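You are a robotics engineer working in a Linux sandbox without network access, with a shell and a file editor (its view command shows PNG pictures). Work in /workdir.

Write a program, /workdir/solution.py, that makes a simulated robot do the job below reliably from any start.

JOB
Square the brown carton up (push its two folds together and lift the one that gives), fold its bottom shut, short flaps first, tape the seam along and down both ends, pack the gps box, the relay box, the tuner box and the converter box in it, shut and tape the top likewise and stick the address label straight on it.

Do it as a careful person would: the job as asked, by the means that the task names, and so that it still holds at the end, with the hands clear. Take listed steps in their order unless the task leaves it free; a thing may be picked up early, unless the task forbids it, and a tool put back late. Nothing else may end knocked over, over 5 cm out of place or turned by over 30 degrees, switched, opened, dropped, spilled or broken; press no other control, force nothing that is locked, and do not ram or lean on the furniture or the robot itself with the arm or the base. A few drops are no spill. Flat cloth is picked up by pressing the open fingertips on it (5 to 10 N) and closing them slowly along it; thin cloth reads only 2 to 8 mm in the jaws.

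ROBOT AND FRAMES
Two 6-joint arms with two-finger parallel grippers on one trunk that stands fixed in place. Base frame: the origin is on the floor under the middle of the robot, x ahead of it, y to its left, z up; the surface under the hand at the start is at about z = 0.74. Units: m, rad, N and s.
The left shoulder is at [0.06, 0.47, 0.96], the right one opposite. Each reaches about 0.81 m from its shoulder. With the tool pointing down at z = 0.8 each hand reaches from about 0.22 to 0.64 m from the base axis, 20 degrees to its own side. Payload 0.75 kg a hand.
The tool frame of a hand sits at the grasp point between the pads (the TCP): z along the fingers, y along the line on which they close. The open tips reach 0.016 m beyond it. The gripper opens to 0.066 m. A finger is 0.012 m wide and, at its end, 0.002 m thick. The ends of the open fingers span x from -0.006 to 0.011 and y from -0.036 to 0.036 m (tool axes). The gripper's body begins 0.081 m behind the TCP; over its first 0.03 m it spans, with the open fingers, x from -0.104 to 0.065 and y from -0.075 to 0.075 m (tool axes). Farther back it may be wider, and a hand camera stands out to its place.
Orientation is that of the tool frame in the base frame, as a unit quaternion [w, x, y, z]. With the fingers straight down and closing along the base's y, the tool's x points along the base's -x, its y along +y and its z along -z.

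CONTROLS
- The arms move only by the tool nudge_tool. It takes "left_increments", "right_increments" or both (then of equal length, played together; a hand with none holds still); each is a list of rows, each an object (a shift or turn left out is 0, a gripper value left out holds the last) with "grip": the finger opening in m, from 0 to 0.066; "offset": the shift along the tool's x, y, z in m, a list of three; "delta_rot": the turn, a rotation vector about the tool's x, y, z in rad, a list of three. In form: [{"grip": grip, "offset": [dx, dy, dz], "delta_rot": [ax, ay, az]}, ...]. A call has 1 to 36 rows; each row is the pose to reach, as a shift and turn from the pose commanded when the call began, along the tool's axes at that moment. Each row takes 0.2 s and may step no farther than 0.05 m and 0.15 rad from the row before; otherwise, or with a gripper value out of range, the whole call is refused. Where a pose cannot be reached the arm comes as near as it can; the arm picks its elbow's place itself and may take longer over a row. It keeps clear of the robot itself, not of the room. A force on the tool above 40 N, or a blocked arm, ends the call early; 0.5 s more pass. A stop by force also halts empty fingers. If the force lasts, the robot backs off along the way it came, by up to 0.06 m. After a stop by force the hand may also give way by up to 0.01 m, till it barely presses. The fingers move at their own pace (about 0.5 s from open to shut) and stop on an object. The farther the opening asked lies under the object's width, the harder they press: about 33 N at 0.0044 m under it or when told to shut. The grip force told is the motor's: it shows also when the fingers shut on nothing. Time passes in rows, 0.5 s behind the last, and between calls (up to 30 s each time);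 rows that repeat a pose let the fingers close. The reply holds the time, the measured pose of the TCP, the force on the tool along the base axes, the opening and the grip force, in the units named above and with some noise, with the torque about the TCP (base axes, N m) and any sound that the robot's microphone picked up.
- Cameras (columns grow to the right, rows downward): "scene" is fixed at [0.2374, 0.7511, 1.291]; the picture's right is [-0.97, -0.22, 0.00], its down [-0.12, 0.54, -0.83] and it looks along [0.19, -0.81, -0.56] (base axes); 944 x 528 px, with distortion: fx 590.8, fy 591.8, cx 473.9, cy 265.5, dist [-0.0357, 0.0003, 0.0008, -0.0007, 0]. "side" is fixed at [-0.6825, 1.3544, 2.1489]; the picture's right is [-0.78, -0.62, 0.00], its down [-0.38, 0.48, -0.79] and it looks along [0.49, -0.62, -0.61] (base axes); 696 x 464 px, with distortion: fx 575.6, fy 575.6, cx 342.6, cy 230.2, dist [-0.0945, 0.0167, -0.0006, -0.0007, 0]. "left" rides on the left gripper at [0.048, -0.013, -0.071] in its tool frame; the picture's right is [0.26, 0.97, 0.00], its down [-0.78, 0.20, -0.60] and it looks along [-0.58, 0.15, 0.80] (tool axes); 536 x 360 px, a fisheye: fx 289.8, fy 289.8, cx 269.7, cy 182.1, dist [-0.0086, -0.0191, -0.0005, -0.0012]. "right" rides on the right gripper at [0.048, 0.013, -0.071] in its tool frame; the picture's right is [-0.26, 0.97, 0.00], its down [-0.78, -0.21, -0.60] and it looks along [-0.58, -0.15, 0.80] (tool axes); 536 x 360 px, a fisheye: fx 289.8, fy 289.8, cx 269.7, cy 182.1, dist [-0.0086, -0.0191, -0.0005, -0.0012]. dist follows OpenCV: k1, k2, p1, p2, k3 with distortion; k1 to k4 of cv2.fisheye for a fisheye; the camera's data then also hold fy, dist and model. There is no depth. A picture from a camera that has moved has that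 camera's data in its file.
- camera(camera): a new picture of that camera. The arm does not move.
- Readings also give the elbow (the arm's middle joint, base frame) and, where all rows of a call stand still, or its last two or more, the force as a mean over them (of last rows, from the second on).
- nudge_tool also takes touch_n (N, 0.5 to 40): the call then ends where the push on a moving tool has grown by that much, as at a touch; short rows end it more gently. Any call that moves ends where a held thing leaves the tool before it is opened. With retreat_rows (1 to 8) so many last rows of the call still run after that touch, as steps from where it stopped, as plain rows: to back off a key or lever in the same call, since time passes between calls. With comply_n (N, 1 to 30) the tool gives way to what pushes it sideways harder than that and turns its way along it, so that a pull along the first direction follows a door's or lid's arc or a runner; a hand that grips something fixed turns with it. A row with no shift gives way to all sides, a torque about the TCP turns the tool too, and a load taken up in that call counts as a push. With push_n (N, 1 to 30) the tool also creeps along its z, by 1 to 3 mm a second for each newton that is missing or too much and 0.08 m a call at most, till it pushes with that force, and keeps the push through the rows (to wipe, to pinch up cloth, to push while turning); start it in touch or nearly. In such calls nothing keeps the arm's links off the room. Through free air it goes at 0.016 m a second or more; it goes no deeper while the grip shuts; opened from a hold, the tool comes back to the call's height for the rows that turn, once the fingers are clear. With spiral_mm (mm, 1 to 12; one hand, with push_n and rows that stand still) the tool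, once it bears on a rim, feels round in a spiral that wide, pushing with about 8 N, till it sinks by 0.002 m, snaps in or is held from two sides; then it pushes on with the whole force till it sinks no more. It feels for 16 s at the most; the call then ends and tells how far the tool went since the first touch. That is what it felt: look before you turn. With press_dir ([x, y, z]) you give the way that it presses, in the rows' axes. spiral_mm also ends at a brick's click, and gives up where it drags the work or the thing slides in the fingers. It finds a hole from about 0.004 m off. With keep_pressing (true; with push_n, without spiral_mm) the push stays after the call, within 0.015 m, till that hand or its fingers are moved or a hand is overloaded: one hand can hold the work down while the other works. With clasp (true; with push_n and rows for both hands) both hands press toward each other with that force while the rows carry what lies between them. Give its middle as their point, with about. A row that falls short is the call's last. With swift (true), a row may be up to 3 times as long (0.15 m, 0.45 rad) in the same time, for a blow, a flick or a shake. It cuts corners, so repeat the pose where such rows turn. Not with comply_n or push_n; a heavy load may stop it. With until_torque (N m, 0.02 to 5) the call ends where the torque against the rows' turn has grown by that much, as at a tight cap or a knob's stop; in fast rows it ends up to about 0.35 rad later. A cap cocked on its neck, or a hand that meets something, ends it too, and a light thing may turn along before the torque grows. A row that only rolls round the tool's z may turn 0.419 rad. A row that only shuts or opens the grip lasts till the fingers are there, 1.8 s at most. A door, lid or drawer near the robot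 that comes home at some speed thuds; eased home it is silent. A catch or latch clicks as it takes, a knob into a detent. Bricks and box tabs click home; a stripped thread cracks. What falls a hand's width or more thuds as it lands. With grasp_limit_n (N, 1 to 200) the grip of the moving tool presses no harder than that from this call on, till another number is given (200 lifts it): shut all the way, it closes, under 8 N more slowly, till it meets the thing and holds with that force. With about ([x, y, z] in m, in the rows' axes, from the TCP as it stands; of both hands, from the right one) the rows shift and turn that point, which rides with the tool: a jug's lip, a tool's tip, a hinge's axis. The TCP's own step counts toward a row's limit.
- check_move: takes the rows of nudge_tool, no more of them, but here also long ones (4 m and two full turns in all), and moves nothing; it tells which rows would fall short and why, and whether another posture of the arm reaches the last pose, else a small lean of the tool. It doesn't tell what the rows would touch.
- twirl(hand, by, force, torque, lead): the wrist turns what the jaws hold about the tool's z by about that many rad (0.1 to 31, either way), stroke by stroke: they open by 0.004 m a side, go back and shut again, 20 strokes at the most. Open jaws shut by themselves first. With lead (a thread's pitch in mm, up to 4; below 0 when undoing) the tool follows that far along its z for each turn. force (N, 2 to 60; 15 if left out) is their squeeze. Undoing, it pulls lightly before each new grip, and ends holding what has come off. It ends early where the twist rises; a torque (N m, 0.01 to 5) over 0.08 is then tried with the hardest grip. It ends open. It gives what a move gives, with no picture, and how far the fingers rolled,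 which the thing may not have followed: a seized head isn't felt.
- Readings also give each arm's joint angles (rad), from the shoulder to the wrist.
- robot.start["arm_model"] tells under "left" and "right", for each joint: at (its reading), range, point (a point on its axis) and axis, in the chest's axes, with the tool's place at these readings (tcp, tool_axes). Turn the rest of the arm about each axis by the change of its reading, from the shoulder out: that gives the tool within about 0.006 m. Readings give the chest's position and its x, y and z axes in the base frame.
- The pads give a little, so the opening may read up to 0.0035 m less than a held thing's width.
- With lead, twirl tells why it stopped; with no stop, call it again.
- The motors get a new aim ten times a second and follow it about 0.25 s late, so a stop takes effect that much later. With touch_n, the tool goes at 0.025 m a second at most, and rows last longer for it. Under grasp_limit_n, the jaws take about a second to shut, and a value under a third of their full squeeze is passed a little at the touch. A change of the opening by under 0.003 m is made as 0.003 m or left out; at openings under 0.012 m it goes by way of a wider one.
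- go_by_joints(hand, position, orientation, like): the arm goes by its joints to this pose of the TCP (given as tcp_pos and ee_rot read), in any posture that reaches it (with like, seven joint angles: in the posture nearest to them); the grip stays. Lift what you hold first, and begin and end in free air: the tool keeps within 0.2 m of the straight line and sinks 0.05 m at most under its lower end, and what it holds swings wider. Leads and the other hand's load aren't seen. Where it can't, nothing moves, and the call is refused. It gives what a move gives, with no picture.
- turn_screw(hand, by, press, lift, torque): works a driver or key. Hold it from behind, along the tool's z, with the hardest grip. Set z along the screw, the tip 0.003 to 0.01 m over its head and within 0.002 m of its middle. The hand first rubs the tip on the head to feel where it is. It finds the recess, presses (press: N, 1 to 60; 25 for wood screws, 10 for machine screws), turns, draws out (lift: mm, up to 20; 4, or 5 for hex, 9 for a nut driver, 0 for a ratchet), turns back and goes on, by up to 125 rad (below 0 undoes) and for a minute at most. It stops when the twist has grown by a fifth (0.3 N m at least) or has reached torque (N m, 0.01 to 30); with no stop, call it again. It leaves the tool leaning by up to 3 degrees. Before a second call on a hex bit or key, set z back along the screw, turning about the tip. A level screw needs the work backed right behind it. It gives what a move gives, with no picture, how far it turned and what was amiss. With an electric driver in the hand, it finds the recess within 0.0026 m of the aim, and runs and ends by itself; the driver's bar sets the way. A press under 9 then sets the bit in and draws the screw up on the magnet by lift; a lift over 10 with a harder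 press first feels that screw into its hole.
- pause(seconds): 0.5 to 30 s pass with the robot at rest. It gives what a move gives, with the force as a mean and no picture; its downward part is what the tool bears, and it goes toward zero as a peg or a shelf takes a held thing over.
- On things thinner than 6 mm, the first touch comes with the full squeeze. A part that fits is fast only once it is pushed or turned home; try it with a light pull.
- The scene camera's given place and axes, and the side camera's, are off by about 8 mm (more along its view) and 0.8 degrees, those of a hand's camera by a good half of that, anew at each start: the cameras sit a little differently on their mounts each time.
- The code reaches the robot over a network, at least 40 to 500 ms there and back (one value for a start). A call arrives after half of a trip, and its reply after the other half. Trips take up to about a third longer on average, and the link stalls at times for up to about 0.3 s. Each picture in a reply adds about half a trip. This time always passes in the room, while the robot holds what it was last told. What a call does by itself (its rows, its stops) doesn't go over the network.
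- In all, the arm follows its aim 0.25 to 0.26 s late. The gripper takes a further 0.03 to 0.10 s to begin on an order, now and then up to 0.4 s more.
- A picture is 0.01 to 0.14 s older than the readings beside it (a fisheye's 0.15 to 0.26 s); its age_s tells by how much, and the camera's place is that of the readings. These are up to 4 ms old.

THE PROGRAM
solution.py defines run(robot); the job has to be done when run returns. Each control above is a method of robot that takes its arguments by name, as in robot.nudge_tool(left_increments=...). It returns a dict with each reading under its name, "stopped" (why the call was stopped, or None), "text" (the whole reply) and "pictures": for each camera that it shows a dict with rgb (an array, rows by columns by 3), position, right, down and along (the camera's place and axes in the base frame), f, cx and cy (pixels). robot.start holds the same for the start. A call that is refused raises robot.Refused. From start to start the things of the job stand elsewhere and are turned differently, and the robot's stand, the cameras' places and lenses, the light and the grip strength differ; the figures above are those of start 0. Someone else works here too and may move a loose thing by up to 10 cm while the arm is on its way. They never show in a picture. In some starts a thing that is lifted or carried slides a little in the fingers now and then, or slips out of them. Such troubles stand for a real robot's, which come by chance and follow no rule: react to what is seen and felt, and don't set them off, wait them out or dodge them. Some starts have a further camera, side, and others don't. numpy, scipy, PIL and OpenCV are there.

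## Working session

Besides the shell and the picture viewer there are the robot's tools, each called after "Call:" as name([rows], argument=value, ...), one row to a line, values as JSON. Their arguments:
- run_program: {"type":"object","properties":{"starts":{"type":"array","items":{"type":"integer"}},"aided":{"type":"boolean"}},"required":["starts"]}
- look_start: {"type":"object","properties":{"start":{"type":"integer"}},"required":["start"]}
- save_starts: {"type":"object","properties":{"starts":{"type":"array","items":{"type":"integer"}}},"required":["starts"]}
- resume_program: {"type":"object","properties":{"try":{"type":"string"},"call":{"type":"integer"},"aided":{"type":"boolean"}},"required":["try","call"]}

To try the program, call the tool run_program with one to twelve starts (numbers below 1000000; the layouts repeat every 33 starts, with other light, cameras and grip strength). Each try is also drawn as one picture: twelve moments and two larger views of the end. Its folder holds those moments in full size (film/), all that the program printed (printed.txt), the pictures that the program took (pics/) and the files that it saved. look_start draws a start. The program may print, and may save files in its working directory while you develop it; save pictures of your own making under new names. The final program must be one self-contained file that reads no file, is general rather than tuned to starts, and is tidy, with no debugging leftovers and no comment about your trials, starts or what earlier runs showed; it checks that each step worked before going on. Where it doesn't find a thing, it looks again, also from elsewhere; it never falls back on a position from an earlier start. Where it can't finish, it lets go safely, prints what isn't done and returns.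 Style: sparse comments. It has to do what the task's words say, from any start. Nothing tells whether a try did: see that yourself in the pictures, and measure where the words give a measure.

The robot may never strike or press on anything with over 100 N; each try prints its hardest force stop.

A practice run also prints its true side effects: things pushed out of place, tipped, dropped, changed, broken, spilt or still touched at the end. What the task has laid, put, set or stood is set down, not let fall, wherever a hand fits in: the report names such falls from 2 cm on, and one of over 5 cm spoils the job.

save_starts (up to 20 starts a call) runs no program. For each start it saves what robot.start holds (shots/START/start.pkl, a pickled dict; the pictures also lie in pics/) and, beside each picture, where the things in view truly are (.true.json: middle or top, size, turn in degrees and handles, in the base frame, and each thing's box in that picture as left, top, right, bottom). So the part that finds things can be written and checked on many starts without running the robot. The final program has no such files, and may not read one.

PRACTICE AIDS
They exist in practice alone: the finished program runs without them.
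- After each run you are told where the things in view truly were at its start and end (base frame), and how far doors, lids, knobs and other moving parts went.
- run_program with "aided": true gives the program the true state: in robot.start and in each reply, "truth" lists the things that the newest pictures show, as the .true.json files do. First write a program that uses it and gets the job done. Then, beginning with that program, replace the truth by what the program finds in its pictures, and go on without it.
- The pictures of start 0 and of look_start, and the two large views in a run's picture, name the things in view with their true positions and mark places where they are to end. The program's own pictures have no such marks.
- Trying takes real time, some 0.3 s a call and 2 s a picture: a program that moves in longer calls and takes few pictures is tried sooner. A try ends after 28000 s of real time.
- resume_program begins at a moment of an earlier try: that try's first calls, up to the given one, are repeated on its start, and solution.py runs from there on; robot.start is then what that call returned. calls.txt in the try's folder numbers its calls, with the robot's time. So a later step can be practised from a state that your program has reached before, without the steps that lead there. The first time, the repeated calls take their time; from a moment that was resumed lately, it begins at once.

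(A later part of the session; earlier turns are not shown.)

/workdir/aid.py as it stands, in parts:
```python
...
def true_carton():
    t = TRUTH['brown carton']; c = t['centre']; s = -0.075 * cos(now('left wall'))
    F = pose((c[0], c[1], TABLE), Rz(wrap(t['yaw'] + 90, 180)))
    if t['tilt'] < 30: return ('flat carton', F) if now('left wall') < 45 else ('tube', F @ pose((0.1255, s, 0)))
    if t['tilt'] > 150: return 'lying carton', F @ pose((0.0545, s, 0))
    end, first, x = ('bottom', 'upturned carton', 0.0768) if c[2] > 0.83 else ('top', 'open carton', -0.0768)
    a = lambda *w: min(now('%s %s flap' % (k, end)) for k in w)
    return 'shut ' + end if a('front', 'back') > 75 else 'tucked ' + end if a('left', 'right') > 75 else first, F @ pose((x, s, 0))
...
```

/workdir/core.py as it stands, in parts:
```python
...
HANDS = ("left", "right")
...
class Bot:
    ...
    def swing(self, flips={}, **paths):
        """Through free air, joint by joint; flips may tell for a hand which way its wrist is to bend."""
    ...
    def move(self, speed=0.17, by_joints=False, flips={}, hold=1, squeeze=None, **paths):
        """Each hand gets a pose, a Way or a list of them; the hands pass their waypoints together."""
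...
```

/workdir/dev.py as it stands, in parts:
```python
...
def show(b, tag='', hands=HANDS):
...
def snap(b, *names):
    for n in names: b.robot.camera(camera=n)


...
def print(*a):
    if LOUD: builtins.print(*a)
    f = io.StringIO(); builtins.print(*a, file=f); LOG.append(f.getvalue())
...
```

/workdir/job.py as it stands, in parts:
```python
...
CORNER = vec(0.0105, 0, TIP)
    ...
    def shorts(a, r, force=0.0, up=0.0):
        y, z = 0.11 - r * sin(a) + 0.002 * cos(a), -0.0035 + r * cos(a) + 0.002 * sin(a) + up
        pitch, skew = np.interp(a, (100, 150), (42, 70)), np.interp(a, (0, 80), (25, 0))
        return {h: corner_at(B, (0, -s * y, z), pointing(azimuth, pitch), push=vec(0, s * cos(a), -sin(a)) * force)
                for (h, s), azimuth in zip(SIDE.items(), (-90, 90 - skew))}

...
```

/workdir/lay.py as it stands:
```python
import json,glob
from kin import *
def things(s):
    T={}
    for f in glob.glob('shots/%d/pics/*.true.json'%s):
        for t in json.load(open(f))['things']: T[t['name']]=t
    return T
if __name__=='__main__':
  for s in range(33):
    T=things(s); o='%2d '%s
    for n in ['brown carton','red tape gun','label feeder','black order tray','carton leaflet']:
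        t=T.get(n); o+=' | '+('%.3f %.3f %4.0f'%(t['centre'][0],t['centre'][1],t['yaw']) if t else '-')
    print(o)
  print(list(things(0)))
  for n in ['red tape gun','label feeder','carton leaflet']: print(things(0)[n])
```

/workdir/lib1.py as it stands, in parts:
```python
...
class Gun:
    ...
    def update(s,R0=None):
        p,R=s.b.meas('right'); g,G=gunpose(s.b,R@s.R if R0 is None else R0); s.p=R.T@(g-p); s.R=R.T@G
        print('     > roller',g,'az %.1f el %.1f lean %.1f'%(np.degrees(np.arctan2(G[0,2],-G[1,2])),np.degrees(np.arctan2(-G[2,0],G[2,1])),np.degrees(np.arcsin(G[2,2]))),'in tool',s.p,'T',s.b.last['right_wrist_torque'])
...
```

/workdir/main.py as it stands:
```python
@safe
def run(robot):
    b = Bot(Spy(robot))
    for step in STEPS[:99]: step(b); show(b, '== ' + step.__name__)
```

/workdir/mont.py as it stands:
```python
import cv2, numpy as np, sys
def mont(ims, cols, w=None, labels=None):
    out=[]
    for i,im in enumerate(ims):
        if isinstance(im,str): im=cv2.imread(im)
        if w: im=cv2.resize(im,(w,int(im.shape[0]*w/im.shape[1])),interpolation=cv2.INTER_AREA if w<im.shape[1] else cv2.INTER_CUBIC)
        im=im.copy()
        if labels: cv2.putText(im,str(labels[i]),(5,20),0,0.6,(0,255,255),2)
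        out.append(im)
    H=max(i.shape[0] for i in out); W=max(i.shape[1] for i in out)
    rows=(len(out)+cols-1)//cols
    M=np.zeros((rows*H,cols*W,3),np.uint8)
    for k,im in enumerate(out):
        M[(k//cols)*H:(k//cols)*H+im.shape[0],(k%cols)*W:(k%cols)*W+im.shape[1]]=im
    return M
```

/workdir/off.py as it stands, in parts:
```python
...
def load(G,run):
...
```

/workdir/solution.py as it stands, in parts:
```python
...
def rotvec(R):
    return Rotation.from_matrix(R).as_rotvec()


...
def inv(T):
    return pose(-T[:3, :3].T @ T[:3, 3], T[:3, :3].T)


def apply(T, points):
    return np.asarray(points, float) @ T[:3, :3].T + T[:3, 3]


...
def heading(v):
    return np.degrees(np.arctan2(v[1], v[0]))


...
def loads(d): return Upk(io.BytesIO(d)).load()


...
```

```bash
cd /workdir && for s in 9 6 10 1; do echo == $s; W=130 C=4200 ./lg 125 $s '.'; done
```

```text
== 9
inliers 4436; find flat carton: ok (2392 .34 .99) err -6,0,-5 -0.1; find tape gun: ok (3011 .76 .99 .97) err -6,-2,-6 -0.2; find label: ok (1263 .96 .91) err -5,-1,-2 -0.3; find tray: ok (2836 .87 .85) err -5,2,-6 -0.4; find gps box: ok (2211 .80 .93) err -5,3,-6 -0.5; find relay box: ok (1737 .66 .91) err 2,5,-6 -0.5; find tuner box: ok (1674 .58 .83) err 1,6,-3 -0.4; find converter box: ok (1409 .72 .94) err 3,6,-7 -0.4;drop -4.869947105189572;prepared l1,0,-1 r1,-1,-1 | lw=2 496,20,742 y-86 t0;== prepare l1,0,-1 r1,-1,-1 |; find flat carton: ok (353 .35 .91) err -4,0,4 -0.3;dragged l-2,-2,1 r-2,1,-1 | 455,32,742 y-88 t0; find flat carton: ok (611 .31 .97) err -6,0,-1 -0.7;seen flat carton l1,-1,2 r1,1,1 |; find flat carton: ok (454 .42 .91) err -5,0,4 -0.1;dragged l-1,-1,1 r-2,1,-1 | 446,34,742 y-87 t0; find flat carton: ok (629 .32 .96) err -6,1,-1 0.2;seen flat carton l-1,0,2 r1,1,2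 |; find flat carton: ok (401 .41 .92) err -6,-1,5 0.6;close up low -1.3 touch 2.1 up 2.6 l0,-4,1 r0,0,-1 | 445,42,742 y-86 t0;down 1.9 y -250 span 369 l0,-4,1 r1,0,0 | 445,43,744 y-86 t1;lift 0.2 l-2,-6,1 r0,-1,0 | 446,46,751 y-86 t3;push 2.5 l-3,-9,0 r2,-6,-1 | lw=12 447,48,744 y-87 t1;push 10.7 l-3,-9,0 r1,-6,-2 | lw=30;arc84 l2,0,4 r-2,7,1 | lw=91 449,-40,756 y-85 t7;arc96 l0,0,1 r-1,4,-1 | lw=96 449,-38,742 y-85 t0;arc135 l0,1,-1 r-10,12,7 | lw=94 426,48,755 y-91 t7;MOVED 84 brown carton [0.426, 0.048, 0.755] -91.0 [0.427, 0.05, 0.742] -90.0 0.27; find tube: NONE (261 .19 .89) (129 .15 .85) err -6,-22,14 -0.9 TRULY tube FAR; find tube: NONE (163 .13 .95) (201 .16 .96) err 46,11,1 0.1 TRULY tube FAR; find tube: NONE (374 .20 .94) (174 .16 .84) err -14,-15,-3 -0.2 TRULY tube FAR;['442,run', '1561,run', '1527,make_square', '1003,advance', '994,inspect', '977,seek'] <run_path>.Failed: the tube is not to be se;

== 6
inliers 4897; find flat carton: ok (2877 .38 .99) err -3,2,-1 0.3; find tape gun: ok (2183 .73 .97 .61) err 3,6,-3 0.7; find label: ok (1023 .93 .95) err 3,6,3 0.5; find tray: ok (2654 .89 .86) err 2,3,-3 -0.1; find gps box: ok (1785 .78 .91) err 1,3,-3 -0.1; find relay box: ok (1633 .67 .98) err 6,0,-2 -0.7; find tuner box: ok (1565 .58 .69) err 5,0,-1 -0.4; find converter box: ok (1352 .68 .77) err 4,-1,-2 0.1;drop -1.219041847737293;prepared l-1,1,-3 r-1,2,1 | lw=2 452,61,742 y-92 t0;== prepare l-1,1,-3 r-1,2,1 |; find flat carton: ok (464 .41 .91) err -1,2,3 0.5;dragged l-1,-1,1 r1,-2,-1 | 452,31,742 y-93 t0; find flat carton: ok (647 .32 .97) err -2,2,0 0.2;seen flat carton l1,-1,1 r0,1,1 |; find flat carton: ok (457 .46 .92) err -1,3,5 0.6;close up low -0.3 touch 0.7 up 2.2 l2,-3,0 r1,-3,0 | 452,43,742 y-93 t0;down 0.5 y -247 span 366 l2,-3,0 r2,0,0 |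 452,43,743 y-93 t1;lift 0.9 l-2,-7,0 r1,-3,0 | 455,47,752 y-93 t3;push 1.7 l-2,-8,0 r1,-5,-1 | lw=13 455,48,744 y-93 t1;push 11.6 l-3,-8,0 r0,-8,-4 | lw=30 455,48,742 y-93 t0;arc84 l2,-1,4 r-2,8,1 | lw=88 449,-39,754 y-92 t7;arc96 l0,-1,0 r-2,4,0 | lw=95 449,-38,742 y-92 t0;arc135 l-2,-2,-2 r-5,10,7 | lw=135 450,-34,742 y-91 t0;MOVED 72 brown carton [0.45, -0.034, 0.742] -91.0 [0.45, -0.022, 0.742] -92.0 0.22; find tube: ok (823 .37 .97) (148 .12 .97) err 1,1,1 -0.2;seen tube l0,1,0 r1,1,1 | lw=83 450,-22,742 y-92 t0;== make_square l0,1,0 r1,1,1 |;pinched 2.5 2.5 low 31 l1,-1,2 r-2,2,-1 | lbf=1 lw=89 rbf=1 450,-30,742 y-92 t0;carried l2,3,4 r0,3,1 | lbf=2 lw=90 rbf=-1 282,-81,884 y-73 t74;foot l2,2,2 r0,2,2 | rbf=-2 280,-78,859 y-74 t74;rolled l5,5,0 r-3,3,-1 | lbf=1 lw=88 rbf=0 319,-68,865 y-72 t89; find upturned carton: ok (1030 .34 .97) (116 .11 .96) err 1,1,0 0.6;seen upturned carton l1,3,1 r-2,3,-1 | ftf=-1 lbf=0 lw=87 rbf=1 319,-70,866 y-71 t90;pinched 2.5 2.8 l-1,0,-4 r3,2,3 | lw=89 321,-74,867 y-71 t90; find upturned carton: ok (1142 .39 .96) err 1,-1,-1 -0.4;seen upturned carton l-1,1,-2 r3,2,3 | lw=88 rbf=-0 330,-121,866 y-45 t90;shorts in l13,-1,8 r-16,28,9 | kbf=-1 fbf=-1 lbf=1 lw=59 rbf=1 346,-146,866 y-4 t90;MOVED 111 brown carton [0.346, -0.146, 0.866] -4.0 [0.317, -0.106, 0.866] -7.0 0.24; find tucked bottom: UPTURNED CARTON (442 .24 .93) (644 .26 .92) err 2,26,1 0.4 FAR;seen upturned carton l0,0,-3 r3,3,3 | ftf=1 lw=63 rbf=-0 317,-106,866 y-7 t90;['442,run', '1561,run', '1532,make_bottom', '1379,close', '1002,advance', '1379,<lambda>', '1234,fold_shorts', '282,swing', '296,m;

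== 10
inliers 4466; find flat carton: ok (2185 .30 .96) err 2,8,-1 1.7; find tape gun: ok (3365 .74 .97 .88) err 8,12,-3 1.0; find label: ok (1141 .93 .86) err 11,9,-2 1.9; find tray: ok (2809 .84 .91) err 2,-10,2 1.2; find gps box: ok (1697 .73 .94) err 5,-10,2 0.7; find relay box: ok (1675 .73 .92) err -8,-4,3 1.1; find tuner box: ok (1925 .58 .85) err -11,-2,1 1.2; find converter box: ok (2607 .77 .89) err -8,-1,2 1.4;drop 0.28520163908394924;prepared l0,0,-2 r0,-2,0 | lw=2 401,36,742 y-80 t0;== prepare l0,0,-2 r0,-2,0 |; find flat carton: ok (357 .38 .86) err 3,8,2 1.4;dragged l2,0,1 r1,1,0 | 445,35,742 y-91 t0; find flat carton: ok (579 .31 .95) err 0,8,-1 0.9;seen flat carton l1,-1,0 r1,1,2 |; find flat carton: ok (337 .38 .90) err 1,7,2 1.3;close up low -0.0 touch 3.7 up 3.7 l0,-4,-1 r1,-2,-2 | 444,45,742 y-90 t0;down 3.6 y -248 span 367 l0,-4,-1 r1,0,0 | 445,45,744 y-90 t1;lift -0.5 l0,-4,-1 r-3,2,-1 | 445,45,752 y-90 t3;push 2.4 l0,-4,-1 r-2,-1,-3 | lw=13 446,46,744 y-90 t1;push 11.5 l0,-5,-1 r-2,-3,-6 | lw=32 446,45,744 y-90 t1;arc84 l1,0,2 r-2,6,1 | lw=91 444,-47,757 y-89 t8;arc96 l1,-1,2 r-1,3,-1 | lw=96 444,-44,742 y-89 t0;arc135 l0,0,-1 r-7,9,5 | lw=134 448,-37,742 y-89 t0;MOVED 71 brown carton [0.448, -0.037, 0.742] -89.0 [0.446, -0.022, 0.742] -90.0 0.22; find tube: ok (678 .34 .95) (79 .11 .85) err 3,14,0 1.8;seen tube l1,0,-2 r1,1,-1 | lw=83 446,-22,742 y-90 t0;== make_square l1,0,-2 r1,1,-1 |;pinched 2.5 2.5 low 31 l1,-1,0 r-1,2,1 | lbf=1 lw=90 447,-31,742 y-90 t0;carried l1,0,2 r-1,2,0 | lbf=2 lw=89 280,-81,886 y-73 t74;foot l2,2,3 r-1,4,1 | lbf=1 276,-85,862 y-72 t76;rolled l3,2,-2 r-3,5,0 | lbf=-1 lw=90 rbf=1 318,-74,866 y-72 t90; find upturned carton: ok (1021 .36 .90) (282 .18 .92) err 5,7,-2 0.7;seen upturned carton l0,1,2 r0,1,1 | ftf=-1 lbf=-0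 lw=89 317,-73,866 y-72 t90;pinched 2.5 2.5 l-1,-1,2 r1,3,0 | 319,-74,866 y-71 t90; find upturned carton: ok (1127 .40 .91) err 7,3,-3 1.3;seen upturned carton l0,0,3 r2,1,2 | lbf=1 lw=88 rbf=-0 332,-127,866 y-45 t90;EXTRA the force on the tool passed its limit at 40 N (the readings are from after the stop); the commanded pose is now the measure;['442,run', '1561,run', '1532,make_bottom', '1379,close', '1002,advance', '1379,<lambda>', '1236,fold_shorts', '306,move', '272,pl;

== 1
inliers 3556; find flat carton: ok (2072 .29 .99) err 2,-3,3 0.2; find tape gun: ok (3479 .75 .97 .86) err 0,-5,1 -0.6; find label: ok (1064 1.08 .96) err -1,-2,3 -1.2; find tray: ok (3242 .89 .93) err -5,-5,2 -0.3; find gps box: ok (2203 .81 .98) err -5,-2,2 -0.3; find relay box: ok (2254 .72 .94) err -3,6,2 -0.5; find tuner box: ok (2378 .66 .81) err -3,5,3 -0.3; find converter box: ok (1852 .77 .87) err -4,5,2 -0.1;drop 2.295197458948636;prepared l2,1,-1 r-1,-1,-1 | lw=2 462,41,742 y-86 t0;== prepare l2,1,-1 r-1,-1,-1 |; find flat carton: ok (304 .33 .90) err 4,-2,1 0.2;dragged l1,0,1 r-1,2,1 | 453,59,742 y-87 t0; find flat carton: ok (575 .29 .97) err 2,-5,0 -0.7;seen flat carton l1,-1,0 r0,0,0 |; find flat carton: ok (298 .33 .90) err 4,-3,2 -0.5;dragged l1,0,1 r0,0,-1 | 448,61,742 y-86 t0; find flat carton: ok (619 .31 .97) err 1,-4,2 -0.2;seen flat carton l0,0,-1 r-1,-1,0 |; find flat carton: ok (296 .34 .92) err 3,-3,2 0.2;close up low 0.4 touch 3.8 up 2.4 l0,-3,-1 r0,-2,0 | 446,72,742 y-85 t0;down 3.6 y -248 span 368 l-1,-4,-1 r0,0,0 | 446,73,744 y-85 t1;lift 1.0 l-2,-5,-2 r-2,1,-1 | 447,74,752 y-85 t3;push 2.6 l-3,-6,-1 r0,-3,-2 | lw=13 447,75,744 y-85 t1;push 11.3 l-2,-7,0 r0,-6,-6 | lw=32 447,74,744 y-85 t1;arc84 l2,2,1 r-2,8,1 | lw=90 454,-36,756 y-84 t8;arc96 l0,-1,0 r-1,4,0 | lw=96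 454,-34,742 y-84 t0;arc135 l-1,0,-1 r-8,12,6 | lw=79 439,93,742 y-80 t0; find tube: NONE (40 .11 .87) (38 .09 .89) err 3,-19,-3 -1.9 TRULY tube FAR; find tube: NONE (64 .11 .94) (138 .11 .97) err -22,20,2 -0.4 TRULY tube FAR; find tube: NONE (136 .12 .96) (140 .13 .94) err -28,-21,-14 3.8 TRULY tube FAR;['442,run', '1561,run', '1527,make_square', '1003,advance', '994,inspect', '977,seek'] <run_path>.Failed: the tube is not to be se;
```

```bash
cd /workdir && grep -n -A24 "^def fold_shorts" job_old.py; grep -n -A14 "^def close" job_old.py; grep -n "BENCH" job_old.py; ls runs | tail -20; cat runs/125_start10/calls.txt | tail -8 | cut -c1-200
```

```text
252:def fold_shorts(b, rim):
253-    """Both at once, so that the carton stays put, and so far in that they spring back to level."""
254-    B = shifted(b.carton, UP * rim)
255-
256-    def shorts(a, r, force=0.0, up=0.0):
257-        y, z = 0.11 - r * sin(a) + 0.002 * cos(a), -0.0035 + r * cos(a) + 0.002 * sin(a) + up
258-        pitch, skew = np.interp(a, (100, 150), (42, 70)), np.interp(a, (0, 80), (25, 0))
259-        return {h: corner_at(B, (0, -s * y, z), pointing(azimuth, pitch), push=vec(0, s * cos(a), -sin(a)) * force)
260-                for (h, s), azimuth in zip(SIDE.items(), (-90, 90 - skew))}
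261-
262-    b.swing(**shorts(-35, 0.09, up=0.07))
263-    b.move(**shorts(-35, 0.075))
264-    b.move(speed=0.12, **together([shorts(a, np.interp(a, (90, 150), (0.05, 0.025)), np.interp(a, (0, 20, 90, 155), (0, 3, 4, 9)))
265-                                   for a in (*range(-15, 141, 15), 155)])); show(b, 'shorts in')
266-    b.take(b.robot.pause(seconds=12))
267-    b.move(**together([shorts(120, 0.03), shorts(80, 0.047), shorts(20, 0.11), shorts(0, 0.14)]))
268-    return b.carton
269-
270-
271-def astride(B, z, force=0):
272-    """The left hand's open fingers, one on each long flap."""
273-    return corner_at(B @ HOLD, (0, 0, z), pointing(-90, 40), 0, SPAN, -UP * force)
274-
275-
276-def fold_longs(b, rim):
402:def close(b, rim, gaping, tucked, shut):
403-    inspect(b, carry(b, BENCH, rim), gaping)
404-    advance(b, gaping, tucked, lambda attempt: fold_shorts(b, rim))
405-    fold_longs(b, rim)
406-    inspect(b, b.carton, shut, hands=["right"])
407-    fetch_gun(b)
408-    tape(b, rim)
409-    return_gun(b)
410-    if inspect(b, b.carton, shut, tucked) != shut:
411-        raise Failed("the tape does not hold")
412-
413-
414-# ----------------------------------------------------------------- packing
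415-
416-# How far ahead of its middle a box is held; its place along the carton, its tilt going in, and what it comes to lie on.
403:    inspect(b, carry(b, BENCH, rim), gaping)
520:BENCH = pose((0.385, -0.065, TABLE), Rz(45))
121_start1
121_start2
121_start5
121_start6
121_start7
121_start8
122_start1
122_start10
122_start6
122_start9
123_start10
123_start6
123_start9
124_start10
124_start6
124_start9
125_start1
125_start10
125_start6
125_start9
102 216.7 s pause
103 217.0 s camera
104 217.4 s camera
105 222.6 s nudge_tool
106 224.2 s nudge_tool
107 227.4 s nudge_tool
108 228.4 s go_by_joints
109 229.3 s go_by_joints
```

View /workdir/runs/125_start10/film.png

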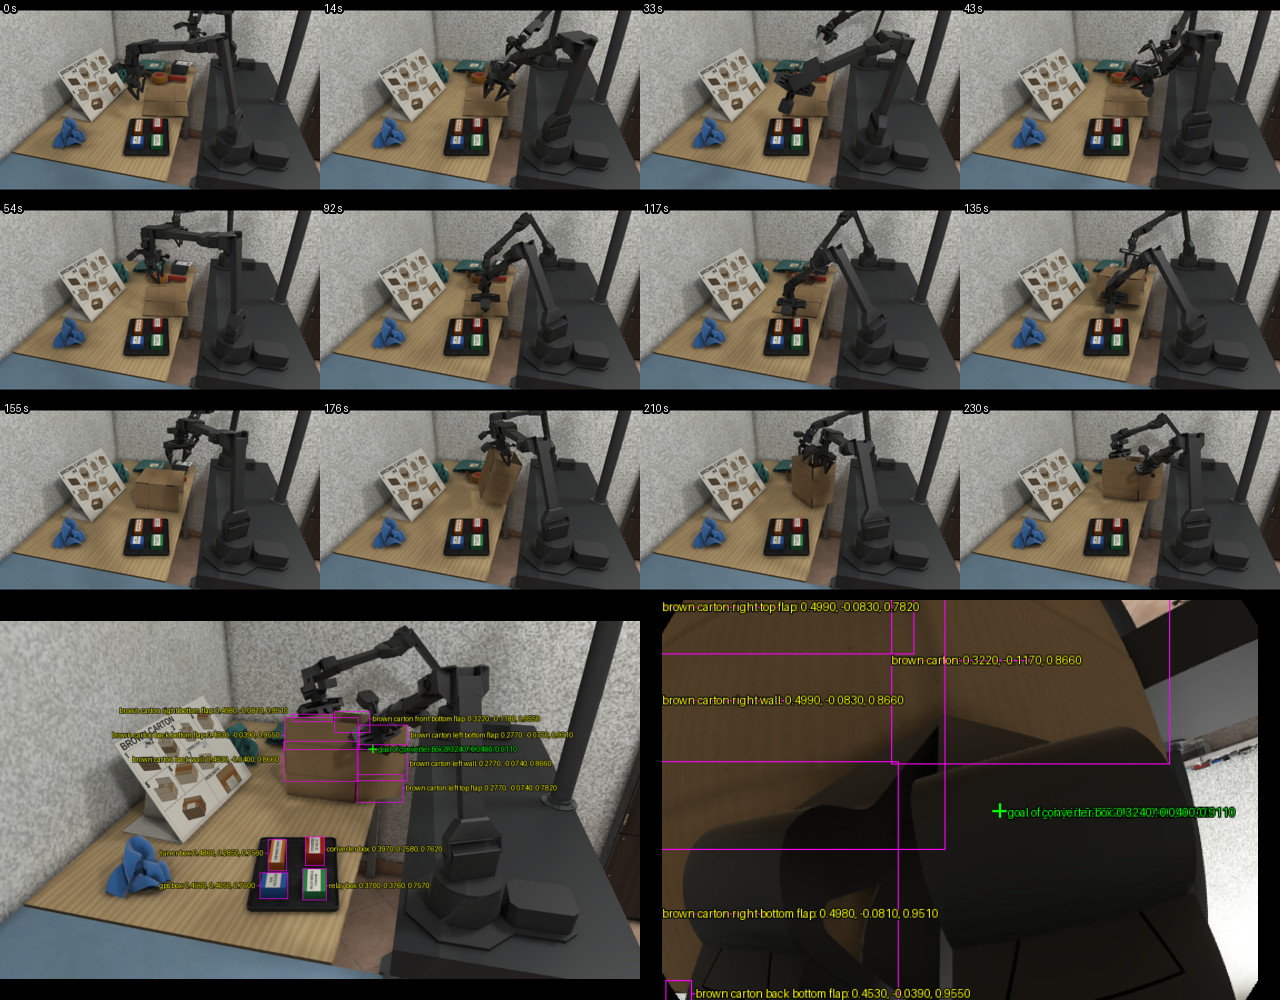

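```bash
cd /workdir && for s in 121_start1 121_start2 121_start5 121_start7 121_start8 122_start1; do grep -E "pinched|shorts in|tucked" runs/$s/log.txt | cut -c1-150 | head -5; echo; done; grep -n -A3 "^def corner_at" job_old.py; grep -n "^TABLE\|^BOTTOM\|^CORNER\|TOP, BOTTOM" job_old.py aid_old.py; grep -n -A8 "^def rise" job_old.py
```

```text
pinched 2.4 2.8 low 31 [85 t128] l-1,-1,0 F0,-2,2 r0,1,-2 F0,0,2 | lw=89 459,-34,742 y-85 t0
shorts in [98 t157] l-2,-1,2 F4,-6,0 r3,-3,1 F-6,10,1 | kbf=-1 lbf=148 lw=86 rbf=149 334,-100,866 y-55 t90
pinched 2.8 2.8 low 31 [181 t352] l0,-1,1 F0,1,1 r0,0,0 F0,0,2 | ftf=1 ltf=1 rtf=1 453,-23,896 y-87 t180
pinched 2.8 2.8 [294 t529] l2,0,3 F0,-1,4 r0,3,1 F-1,1,2 | rtf=0
shorts in [305 t552] l-1,-3,2 F4,-5,4 r9,-1,0 F-8,6,1 | ktf=-0 ltf=149 rtf=149 458,-12,792 y-59 t90

pinched 2.6 2.6 low 31 [84 t135] l-2,-2,0 F0,1,3 r1,2,-1 F1,1,2 | lw=89 rbf=-1 451,-33,742 y-89 t0
shorts in [97 t165] l-1,-1,0 F3,-4,2 r6,-2,4 F-6,8,0 | fbf=-1 lbf=150 lw=85 rbf=147 336,-105,867 y-56 t90

pinched 2.6 2.6 low 31 [84 t124] l0,-2,-1 F0,2,1 r1,1,-2 F0,-2,2 | lbf=2 lw=90 446,-30,742 y-88 t0
shorts in [97 t154] l4,1,2 F3,-2,1 r2,2,1 F-6,5,-2 | fbf=-1 lbf=149 lw=90 rbf=149 331,-111,866 y-53 t90
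pinched 2.6 2.7 low 31 [183 t351] l0,-2,1 F-1,2,4 r-1,-1,-3 F0,-2,4 | ltf=3 rtf=1 453,-26,895 y-86 t180
pinched 2.6 2.7 [298 t527] l-1,-4,2 F-2,1,3 r-1,3,3 F-1,-2,1 | rtf=-1 454,25,792 y-96 t90
shorts in [309 t550] l1,-1,2 F3,-5,0 r3,0,2 F-1,8,2 | ktf=-0 ltf=149 rtf=149 461,-21,792 y-56 t90

pinched 2.5 2.5 low 38 [84 t127] l-1,-2,-1 F0,0,2 r-1,1,0 F0,0,2 | lbf=1 lw=89 417,-35,742 y-92 t0
shorts in [97 t158] l2,1,0 F2,-3,0 r-1,1,4 F-4,6,-2 | fbf=-1 lbf=150 rbf=149 334,-108,867 y-54 t90
pinched 2.5 2.8 low 31 [180 t355] l-2,-1,-1 F0,1,2 r-1,2,-2 F-1,0,2 | ltf=1 448,-29,896 y-85 t180
pinched 2.5 2.8 [292 t528] l-1,-2,1 F1,-1,7 r0,1,2 F0,0,4 | lw=88 rtf=1 452,27,792 y-96 t90
shorts in [303 t552] l0,-1,2 F5,-4,1 r1,2,1 F-2,7,2 | ktf=-1 ltf=149 lw=87 rtf=150 460,-17,792 y-57 t90

pinched 2.6 2.6 low 31 [100 t140] l-1,-1,2 F-1,2,1 r-1,1,0 F1,2,3 | lbf=1 lw=89 rbf=1 453,-42,742 y-89 t0
shorts in [113 t168] l0,4,1 F4,-4,1 r1,-1,3 F-1,8,0 | kbf=-2 fbf=-3 lbf=148 lw=87 rbf=148 341,-112,866 y-53 t90
pinched 2.7 2.6 low 31 [200 t368] l0,-2,-1 F0,2,2 r-1,2,0 F0,1,0 | 449,-35,896 y-84 t180
pinched 2.6 2.7 [315 t544] l0,-3,3 F0,0,4 r0,2,3 F0,2,4 | ltf=1 lw=88 462,16,792 y-97 t90
shorts in [326 t567] l3,2,2 F4,-5,2 r5,-1,1 F-3,8,3 | ktf=-1 ltf=148 lw=87 rtf=149 461,-23,792 y-57 t90

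pinched 2.8 2.8 low 31 [97 t140] l-1,-2,-2 F-1,1,3 r-2,-1,0 F1,-1,2 | lbf=3 lw=88 rbf=1 457,-22,742 y-84 t0
pinched 2.4 2.4 [112 t170] l1,-1,3 F2,-1,0 r-1,3,2 F1,0,2 | lbf=0 lw=88 322,-60,866 y-68 t90
shorts in [123 t191] l-2,-2,4 F6,-3,0 r4,-1,0 F0,11,3 | kbf=-1 lbf=148 lw=85 rbf=149 326,-111,867 y-42 t90

56:def corner_at(F, p, R, side=0.0, grip=0, push=NO_PUSH):
57-    """Puts the camera-side corner of the finger ends at p; all in the frame F."""
58-    return Way(F @ pose(vec(*p) - R @ (CORNER + vec(0, side, 0)), R), grip, F[:3, :3] @ push)
59-
job_old.py:53:CORNER = vec(0.0105, 0, TIP)
10:def rise(b, spot, *hands, far=0.17, turn=0):
11-    b.swing(flips=dict.fromkeys(hands, 1), **{h: Way(vantage(h, spot, far, turn), OPEN) for h in hands})
12-
13-
14-def seek(b, what, find, spot, *hands, far=0.17):
15-    """Looks at a spot from above, and then from elsewhere, until `find` has an answer."""
16-    views = []
17-    for farther, higher, turn in ((0, 0, 0), (0.04, 0.04, 18), (0.08, 0.02, -12)):
18-        rise(b, spot + UP * higher, *hands, far=far + farther, turn=turn)
```

```bash
cd /workdir && cat > /tmp/g.py <<'E'
import pickle,numpy as np,glob,builtins; P=builtins.print
G={'__name__':'sol'}; exec(compile(open('/workdir/solution.py').read(),'solution.py','exec'),G); globals().update({k:v for k,v in G.items() if k[:2]!='__'})
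for run,tags in (('125_start10',['seen upturned carton']),('125_start6',['seen upturned carton','shorts in']),('122_start1',['shorts in'])):
  S=pickle.load(open('/workdir/runs/%s/states.pkl'%run,'rb'))
  for e in S:
    if e[1] in tags:
        d=loads(e[2]); P(run,e[0],e[1],d['carton'][:3,3],heading(d['carton'][:3,0]),rotvec(d['carton'][:3,:3]))
        for h,a in d['arm'].items(): P('  ',h,a.read.round(2),apply(inv(d['carton'])@a.at,CORNER),a.grip,a.width)
E
python3 /tmp/g.py; diff <(sed -n '/^def vantage/,/^def rise/p' job_old.py) <(sed -n '/^def vantage/,/^def rise/p' job.py)
```

```text
125_start10 91 seen upturned carton [ 0.3931 -0.0427  0.7377] 18.7288372931635 [0.     0.     0.3269]
   left [ 1.04  0.08  1.41 -0.06  1.33  0.02] [-0.046   0.1774  0.3336] 0.066 0.064
   right [ 0.91 -0.16  1.67 -0.05  1.4  -0.02] [-0.1517 -0.0975  0.335 ] 0.066 0.064
125_start10 104 seen upturned carton [ 0.3906 -0.0668  0.7373] 46.3194904224618 [0.     0.     0.8084]
   left [ 1.07  0.14  1.32 -0.06  1.35  0.01] [0.0439 0.1796 0.3339] 0.066 0.0655
   right [ 0.89 -0.23  1.74 -0.05  1.4  -0.03] [-0.1843 -0.0099  0.3342] 0.066 0.0655
125_start6 93 seen upturned carton [ 0.3935 -0.0471  0.7399] 19.561343482487818 [0.     0.     0.3414]
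   left [ 1.03  0.07  1.42 -0.06  1.36  0.02] [-0.0439  0.1808  0.3331] 0.066 0.066
   right [ 0.9  -0.17  1.67 -0.02  1.36 -0.03] [-0.1506 -0.0935  0.3352] 0.066 0.066
125_start6 106 seen upturned carton [ 0.3877 -0.0681  0.7387] 44.648872365854395 [0.     0.     0.7793]
   left [ 1.05  0.13  1.33 -0.06  1.38  0.01] [0.0421 0.178  0.3374] 0.066 0.0657
   right [ 0.9  -0.24  1.76 -0.02  1.36 -0.01] [-0.1822 -0.0155  0.3318] 0.066 0.0657
125_start6 109 shorts in [ 0.3877 -0.0681  0.7387] 44.648872365854395 [0.     0.     0.7793]
   left [ 1.15  0.49  1.44 -0.18  0.9   0.38] [-0.0083  0.1078  0.1437] 0.0 0.0
   right [ 0.52  0.67  1.12  0.3   1.46 -1.84] [-0.009  -0.1297  0.1419] 0.0 0.0
125_start6 115 seen upturned carton [ 0.3344 -0.0292  0.7407] 83.35771609300247 [0.     0.     1.4549]
   left [ 1.05  0.14  1.31 -0.06  1.38  0.01] [0.109  0.0528 0.3348] 0.066 0.0657
   right [ 0.89 -0.25  1.77 -0.02  1.35 -0.01] [-0.1874  0.0416  0.3289] 0.066 0.066
122_start1 123 shorts in [ 0.3873 -0.0626  0.74  ] 47.0 [0.     0.     0.8203]
   left [ 1.11  0.48  1.46 -0.17  0.91  0.44] [0.002  0.0978 0.1473] 0.0 0.0
   right [ 0.59  0.71  1.05  0.36  1.48 -1.87] [-0.0019 -0.0942  0.1507] 0.0 0.0
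1,3c1,5
< def vantage(hand, spot, far=0.17, turn=0):
<     azimuth = heading(spot - SHOULDER[hand]) + turn * SIDE[hand]
<     return tips_at(spot + Rz(azimuth) @ vec(-far, 0, 0.21), pointing(azimuth, 73))
---
> def vantage(hand, spot, back=0.17, turn=0):
>     """The tool's pose that puts a spot in the middle of what its camera sees past the fingers."""
>     way = (spot - SHOULDER[hand])[:2]
>     back, azimuth = np.clip(back, norm(way) - 0.5, norm(way) - 0.22), heading(way) + turn * SIDE[hand]
>     return tips_at(spot + Rz(azimuth) @ vec(-back, 0, 0.21), pointing(azimuth, 24 + heading((back + 0.07, 0.28))))
6c8
< def rise(b, spot, *hands, far=0.17, turn=0):
---
> def rise(b, spot, *hands, back=0.17, turn=0):
```

View /workdir/runs/125_start6/film.png

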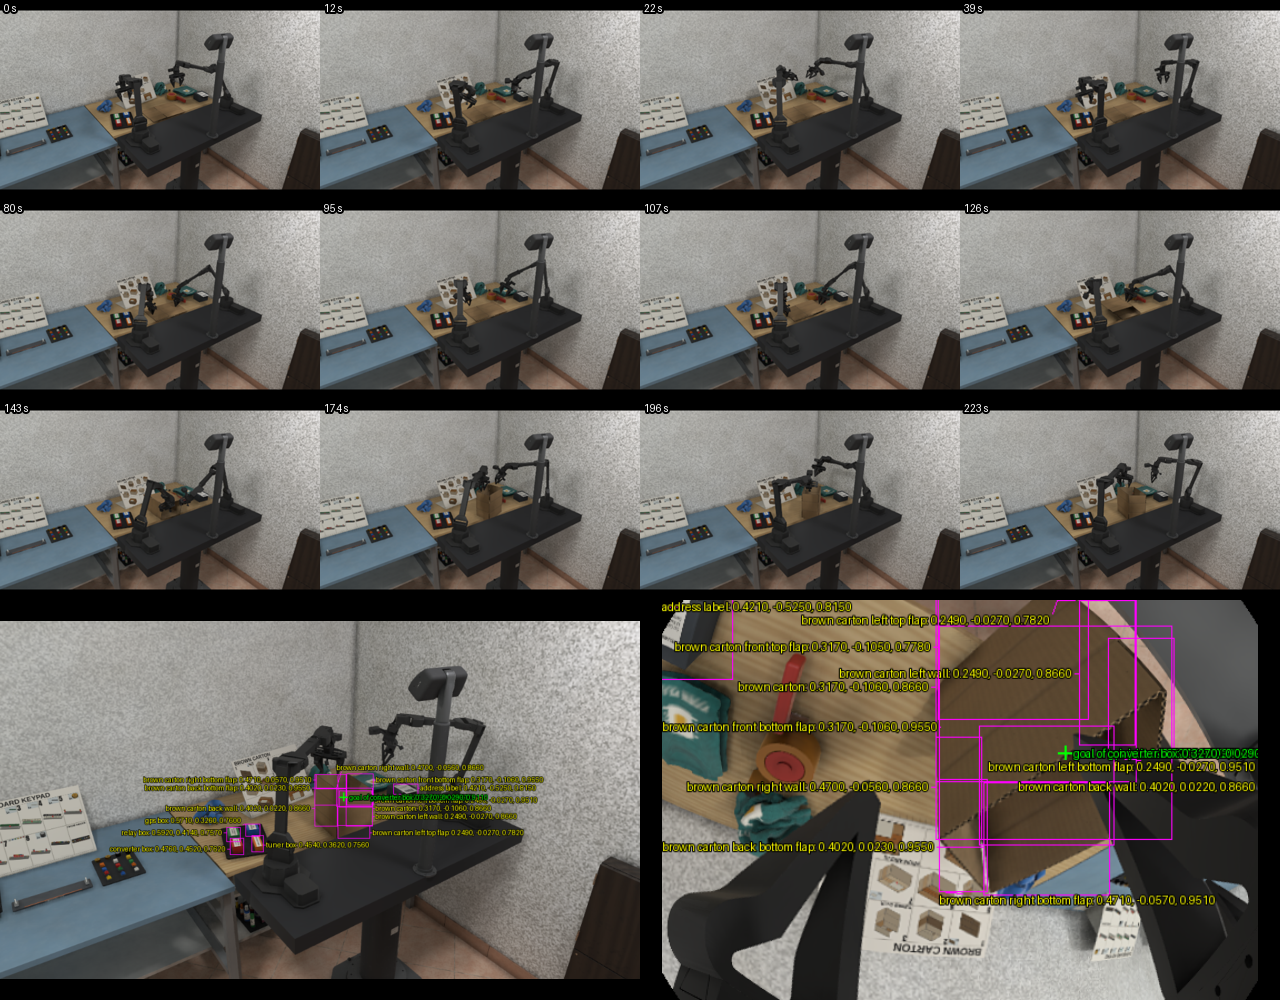

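```bash
cd /workdir && cat > /tmp/p.py <<'E'
s=open('job.py').read()
s=s.replace('''    b.swing(**shorts(-35, 0.09, up=0.07))
    b.move(**shorts(-35, 0.075))
''','''    b.swing(**shorts(-35, 0.09, up=0.07)); show(b, 'over shorts'); snap(b, 'scene', 'left', 'right')
    b.move(**shorts(-35, 0.075)); show(b, 'at shorts'); snap(b, 'scene', 'left', 'right')
''')
open('job.py','w').write(s)
E
python3 /tmp/p.py; ./go 125_start10 104 'LOUD.append(1); fold_shorts(b, BOTTOM)'; python3 dry.py 125_start10:104 -v | cut -c1-200
```

```text
125_start10:104 t24 l M11.6@4 q5 1.14@3 r M13.1@21 q5 1.98@4 ymin -0.32@0 gun 
   over shorts [105 t3] l1,-1,-1 F0,0,0 r-2,0,5 F0,0,0 | ftf=-1 lbf=1 lw=88 332,-127,866 y-45 t90 
   at shorts [109 t5] l0,-1,9 F0,0,0 r2,0,6 F0,0,0 | 
   shorts in [113 t9] l13,-1,18 F0,0,0 r-20,28,2 F0,0,0 | 
```

Call:
resume_program(try="125_start10", call=104, aided=true)

```text
start 10: the program ran to its end; ended at 246 s after 11 calls; force stops 0; side effects: none; picture: runs/126_start10/film.png
truly, at the start (base frame, m): brown carton middle [0.401, 0.036, 0.742], turned -80.0 degrees; gps box middle [0.456, 0.405, 0.76], turned -167.0 degrees; brown carton inside top [0.357, 0.028, 0.818], turned -80.0 degrees; relay box middle [0.37, 0.376, 0.757], turned -167.0 degrees; tuner box middle [0.486, 0.285, 0.756], turned -167.0 degrees; converter box middle [0.397, 0.258, 0.762], turned -167.0 degrees; address label middle [0.373, -0.498, 0.815], turned -95.0 degrees; black order tray middle [0.427, 0.328, 0.747], turned -167.0 degrees; brown carton left top flap middle [0.478, 0.086, 0.748], turned to 0.0 degrees (shut 90.0, open 0.0); brown carton back bottom flap middle [0.341, -0.127, 0.751], turned to 0.0 degrees (shut 90.0, open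 0.0); brown carton front bottom flap middle [0.314, 0.02, 0.742], turned to 0.0 degrees (shut 90.0, open 0.0); brown carton left bottom flap middle [0.311, 0.055, 0.748], turned to 0.0 degrees (shut 90.0, open 0.0); brown carton left wall middle [0.395, 0.071, 0.748], turned to 2.0 degrees (shut 90.0, open 0.0); brown carton back wall middle [0.428, -0.111, 0.751], turned to 178.0 degrees (shut 90.0, open 0.0); brown carton front top flap middle [0.488, 0.052, 0.742], turned to 0.0 degrees (shut 90.0, open 0.0); blue cloth middle [0.78, 0.425, 0.762], its own corners [[0.7, 0.465, 0.749], [0.725, 0.435, 0.741], [0.827, 0.326, 0.741], [0.773, 0.508, 0.746]], 21% lying open
truly, at the end (base frame, m): brown carton middle [0.319, -0.09, 0.866], turned 0.0 degrees; gps box middle [0.456, 0.405, 0.76], turned -167.0 degrees; brown carton inside top [0.319, -0.013, 0.911], turned 0.0 degrees; relay box middle [0.37, 0.376, 0.757], turned -167.0 degrees; tuner box middle [0.486, 0.285, 0.756], turned -167.0 degrees; converter box middle [0.397, 0.258, 0.762], turned -167.0 degrees; address label middle [0.373, -0.498, 0.815], turned -95.0 degrees; brown carton left bottom flap middle [0.243, -0.02, 0.951], turned to 1.7 degrees (shut 90.0, open 0.0); brown carton back bottom flap middle [0.389, 0.048, 0.955], turned to -1.1 degrees (shut 90.0, open 0.0); brown carton front bottom flap middle [0.319, -0.09, 0.955], turned to -1.0 degrees (shut 90.0, open 0.0); brown carton right bottom flap middle [0.464, -0.023, 0.951], turned to 1.8 degrees (shut 90.0, open 0.0); brown carton left wall middle [0.242, -0.02, 0.866], turned to 62.6 degrees (shut 90.0, open 0.0); brown carton back wall middle [0.389, 0.047, 0.866], turned to 117.4 degrees (shut 90.0, open 0.0); brown carton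 right wall middle [0.465, -0.023, 0.866], turned to 62.6 degrees (shut 90.0, open 0.0); brown carton left top flap middle [0.242, -0.02, 0.782], turned to -0.0 degrees (shut 90.0, open 0.0); brown carton back top flap middle [0.389, 0.047, 0.778], turned to -0.0 degrees (shut 90.0, open 0.0)
truly, parts that move: brown carton left top flap turns from 90 (shut) to 0 (open) degrees: 0 at the start, 0 to 0 on the way, -0 at the end; brown carton back bottom flap turns from 90 (shut) to 0 (open) degrees: 0 at the start, -1.3 to 0 on the way, -1.1 at the end; brown carton front bottom flap turns from 90 (shut) to 0 (open) degrees: 0 at the start, -1.3 to 0.5 on the way, -1 at the end; brown carton left bottom flap turns from 90 (shut) to 0 (open) degrees: 0 at the start, -0.8 to 1.8 on the way, 1.7 at the end; brown carton left wall turns from 90 (shut) to 0 (open) degrees: 2 at the start, 2 to 133.9 on the way, 62.6 at the end; brown carton back wall turns from 90 (shut) to 0 (open) degrees: 178 at the start, 46.1 to 178 on the way, 117.4 at the end; brown carton front top flap turns from 90 (shut) to 0 (open) degrees: 0 at the start, -1.5 to 6.9 on the way, -1.1 at the end; brown carton back top flap turns from 90 (shut) to 0 (open) degrees: 0 at the start, 0 to 6.2 on the way, -0 at the end
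over shorts [105 t221] l1,0,1 F1,-5,1 r0,2,2 F-7,-3,-3 | lbf=1 lw=88 332,-127,866 y-45 t90
at shorts [109 t224] l1,-1,0 F-1,0,2 r-1,2,-3 F1,0,2 |
shorts in [113 t230] l15,-1,13 F-2,4,0 r-21,30,8 F4,2,-1 | kbf=-1 fbf=-1 lbf=2 lw=59 rbf=3 349,-137,866 y-9 t90
MOVED 115 brown carton [0.349, -0.137, 0.866] -9.0 [0.319, -0.09, 0.866] 0.0 0.22
```

```bash
cd /workdir && cat pv.py; ls runs/126_start10/pics | tail
```

```text
import sys,glob,os
from mont import *
# usage: pv.py [run|-] first last cols width
run=sys.argv[1] if len(sys.argv)>1 and sys.argv[1]!='-' else sorted(glob.glob('runs/*'))[-1]
if not run.startswith('runs'): run=sorted(glob.glob('runs/%s*'%run))[-1]
f=sorted(glob.glob(run+'/pics/*.png')); f=[x for x in f if '/000_' not in x]
if len(sys.argv)>6: f=[x for x in f if any(k in x.split('/')[-1] for k in sys.argv[6].split(','))]
a=int(sys.argv[2]) if len(sys.argv)>2 else 0; b=int(sys.argv[3]) if len(sys.argv)>3 else 12
c=int(sys.argv[4]) if len(sys.argv)>4 else 3; w=int(sys.argv[5]) if len(sys.argv)>5 else 536
print(run,len(f)); f=f[a:b]
cv2.imwrite('v/a.png',mont(f,c,w,[x.split('/')[-1][:-4] for x in f]))
132_left.json
132_left.png
133_right.json
133_right.png
135_scene.json
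135_scene.png
136_left.json
136_left.png
137_right.json
137_right.png
```

```bash
cd /workdir && ls runs/126_start10/pics/*.png | wc -l; n=$(ls runs/126_start10/pics/*.png | grep -v /000_ | wc -l); python3 pv.py 126 $((n-3)) $n 3 536
```

```text
7
runs/126_start10 7
```

View /workdir/v/a.png

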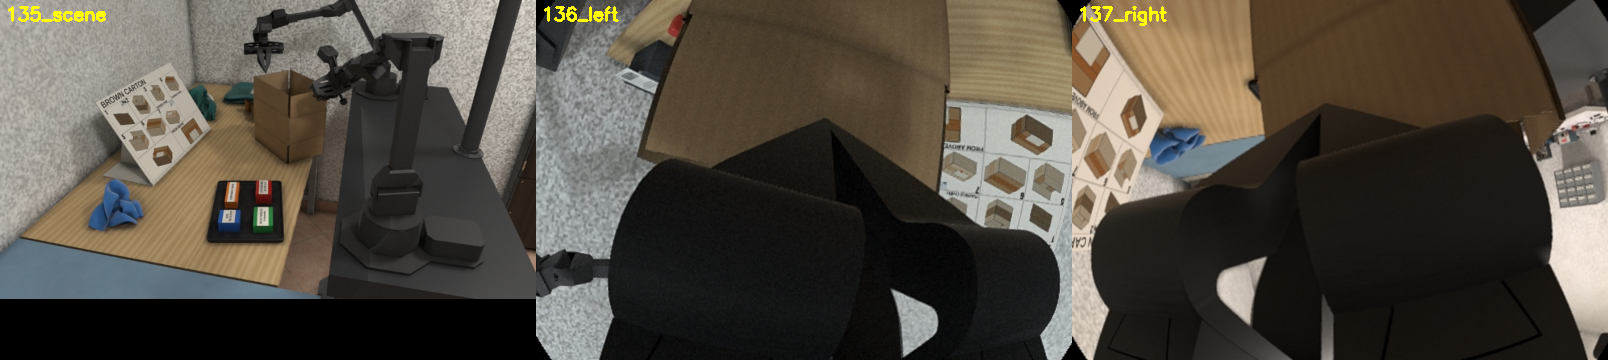

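```bash
cd /workdir && cat > /tmp/p.py <<'E'
s=open('job.py').read()
s=s.replace("; snap(b, 'scene', 'left', 'right')","")
open('job.py','w').write(s)
s=s[s.index('def fold_shorts'):s.index('def astride')]
s=s[:s.index('    b.move(speed=0.12')]+'''    for a in (-15, -7, 0, 7, 15, 22, 30, 45):
        b.move(speed=0.12, **shorts(a, 0.05, np.interp(a, (0, 20, 90, 155), (0, 3, 4, 9)))); show(b, 'a%d' % a)
        F = true_carton()[1]; print('   ', *[(apply(inv(F) @ b.arm[h].at, CORNER) * 1000).round() for h in HANDS])
'''
open('x.py','w').write(s)
E
python3 /tmp/p.py; ./go 125_start10 104 'LOUD.append(1); fold_shorts(b, BOTTOM)'; ./mk see.py cal.py fit.py model.py aid.py job.py x.py main.py
```

```text
(no output)
```

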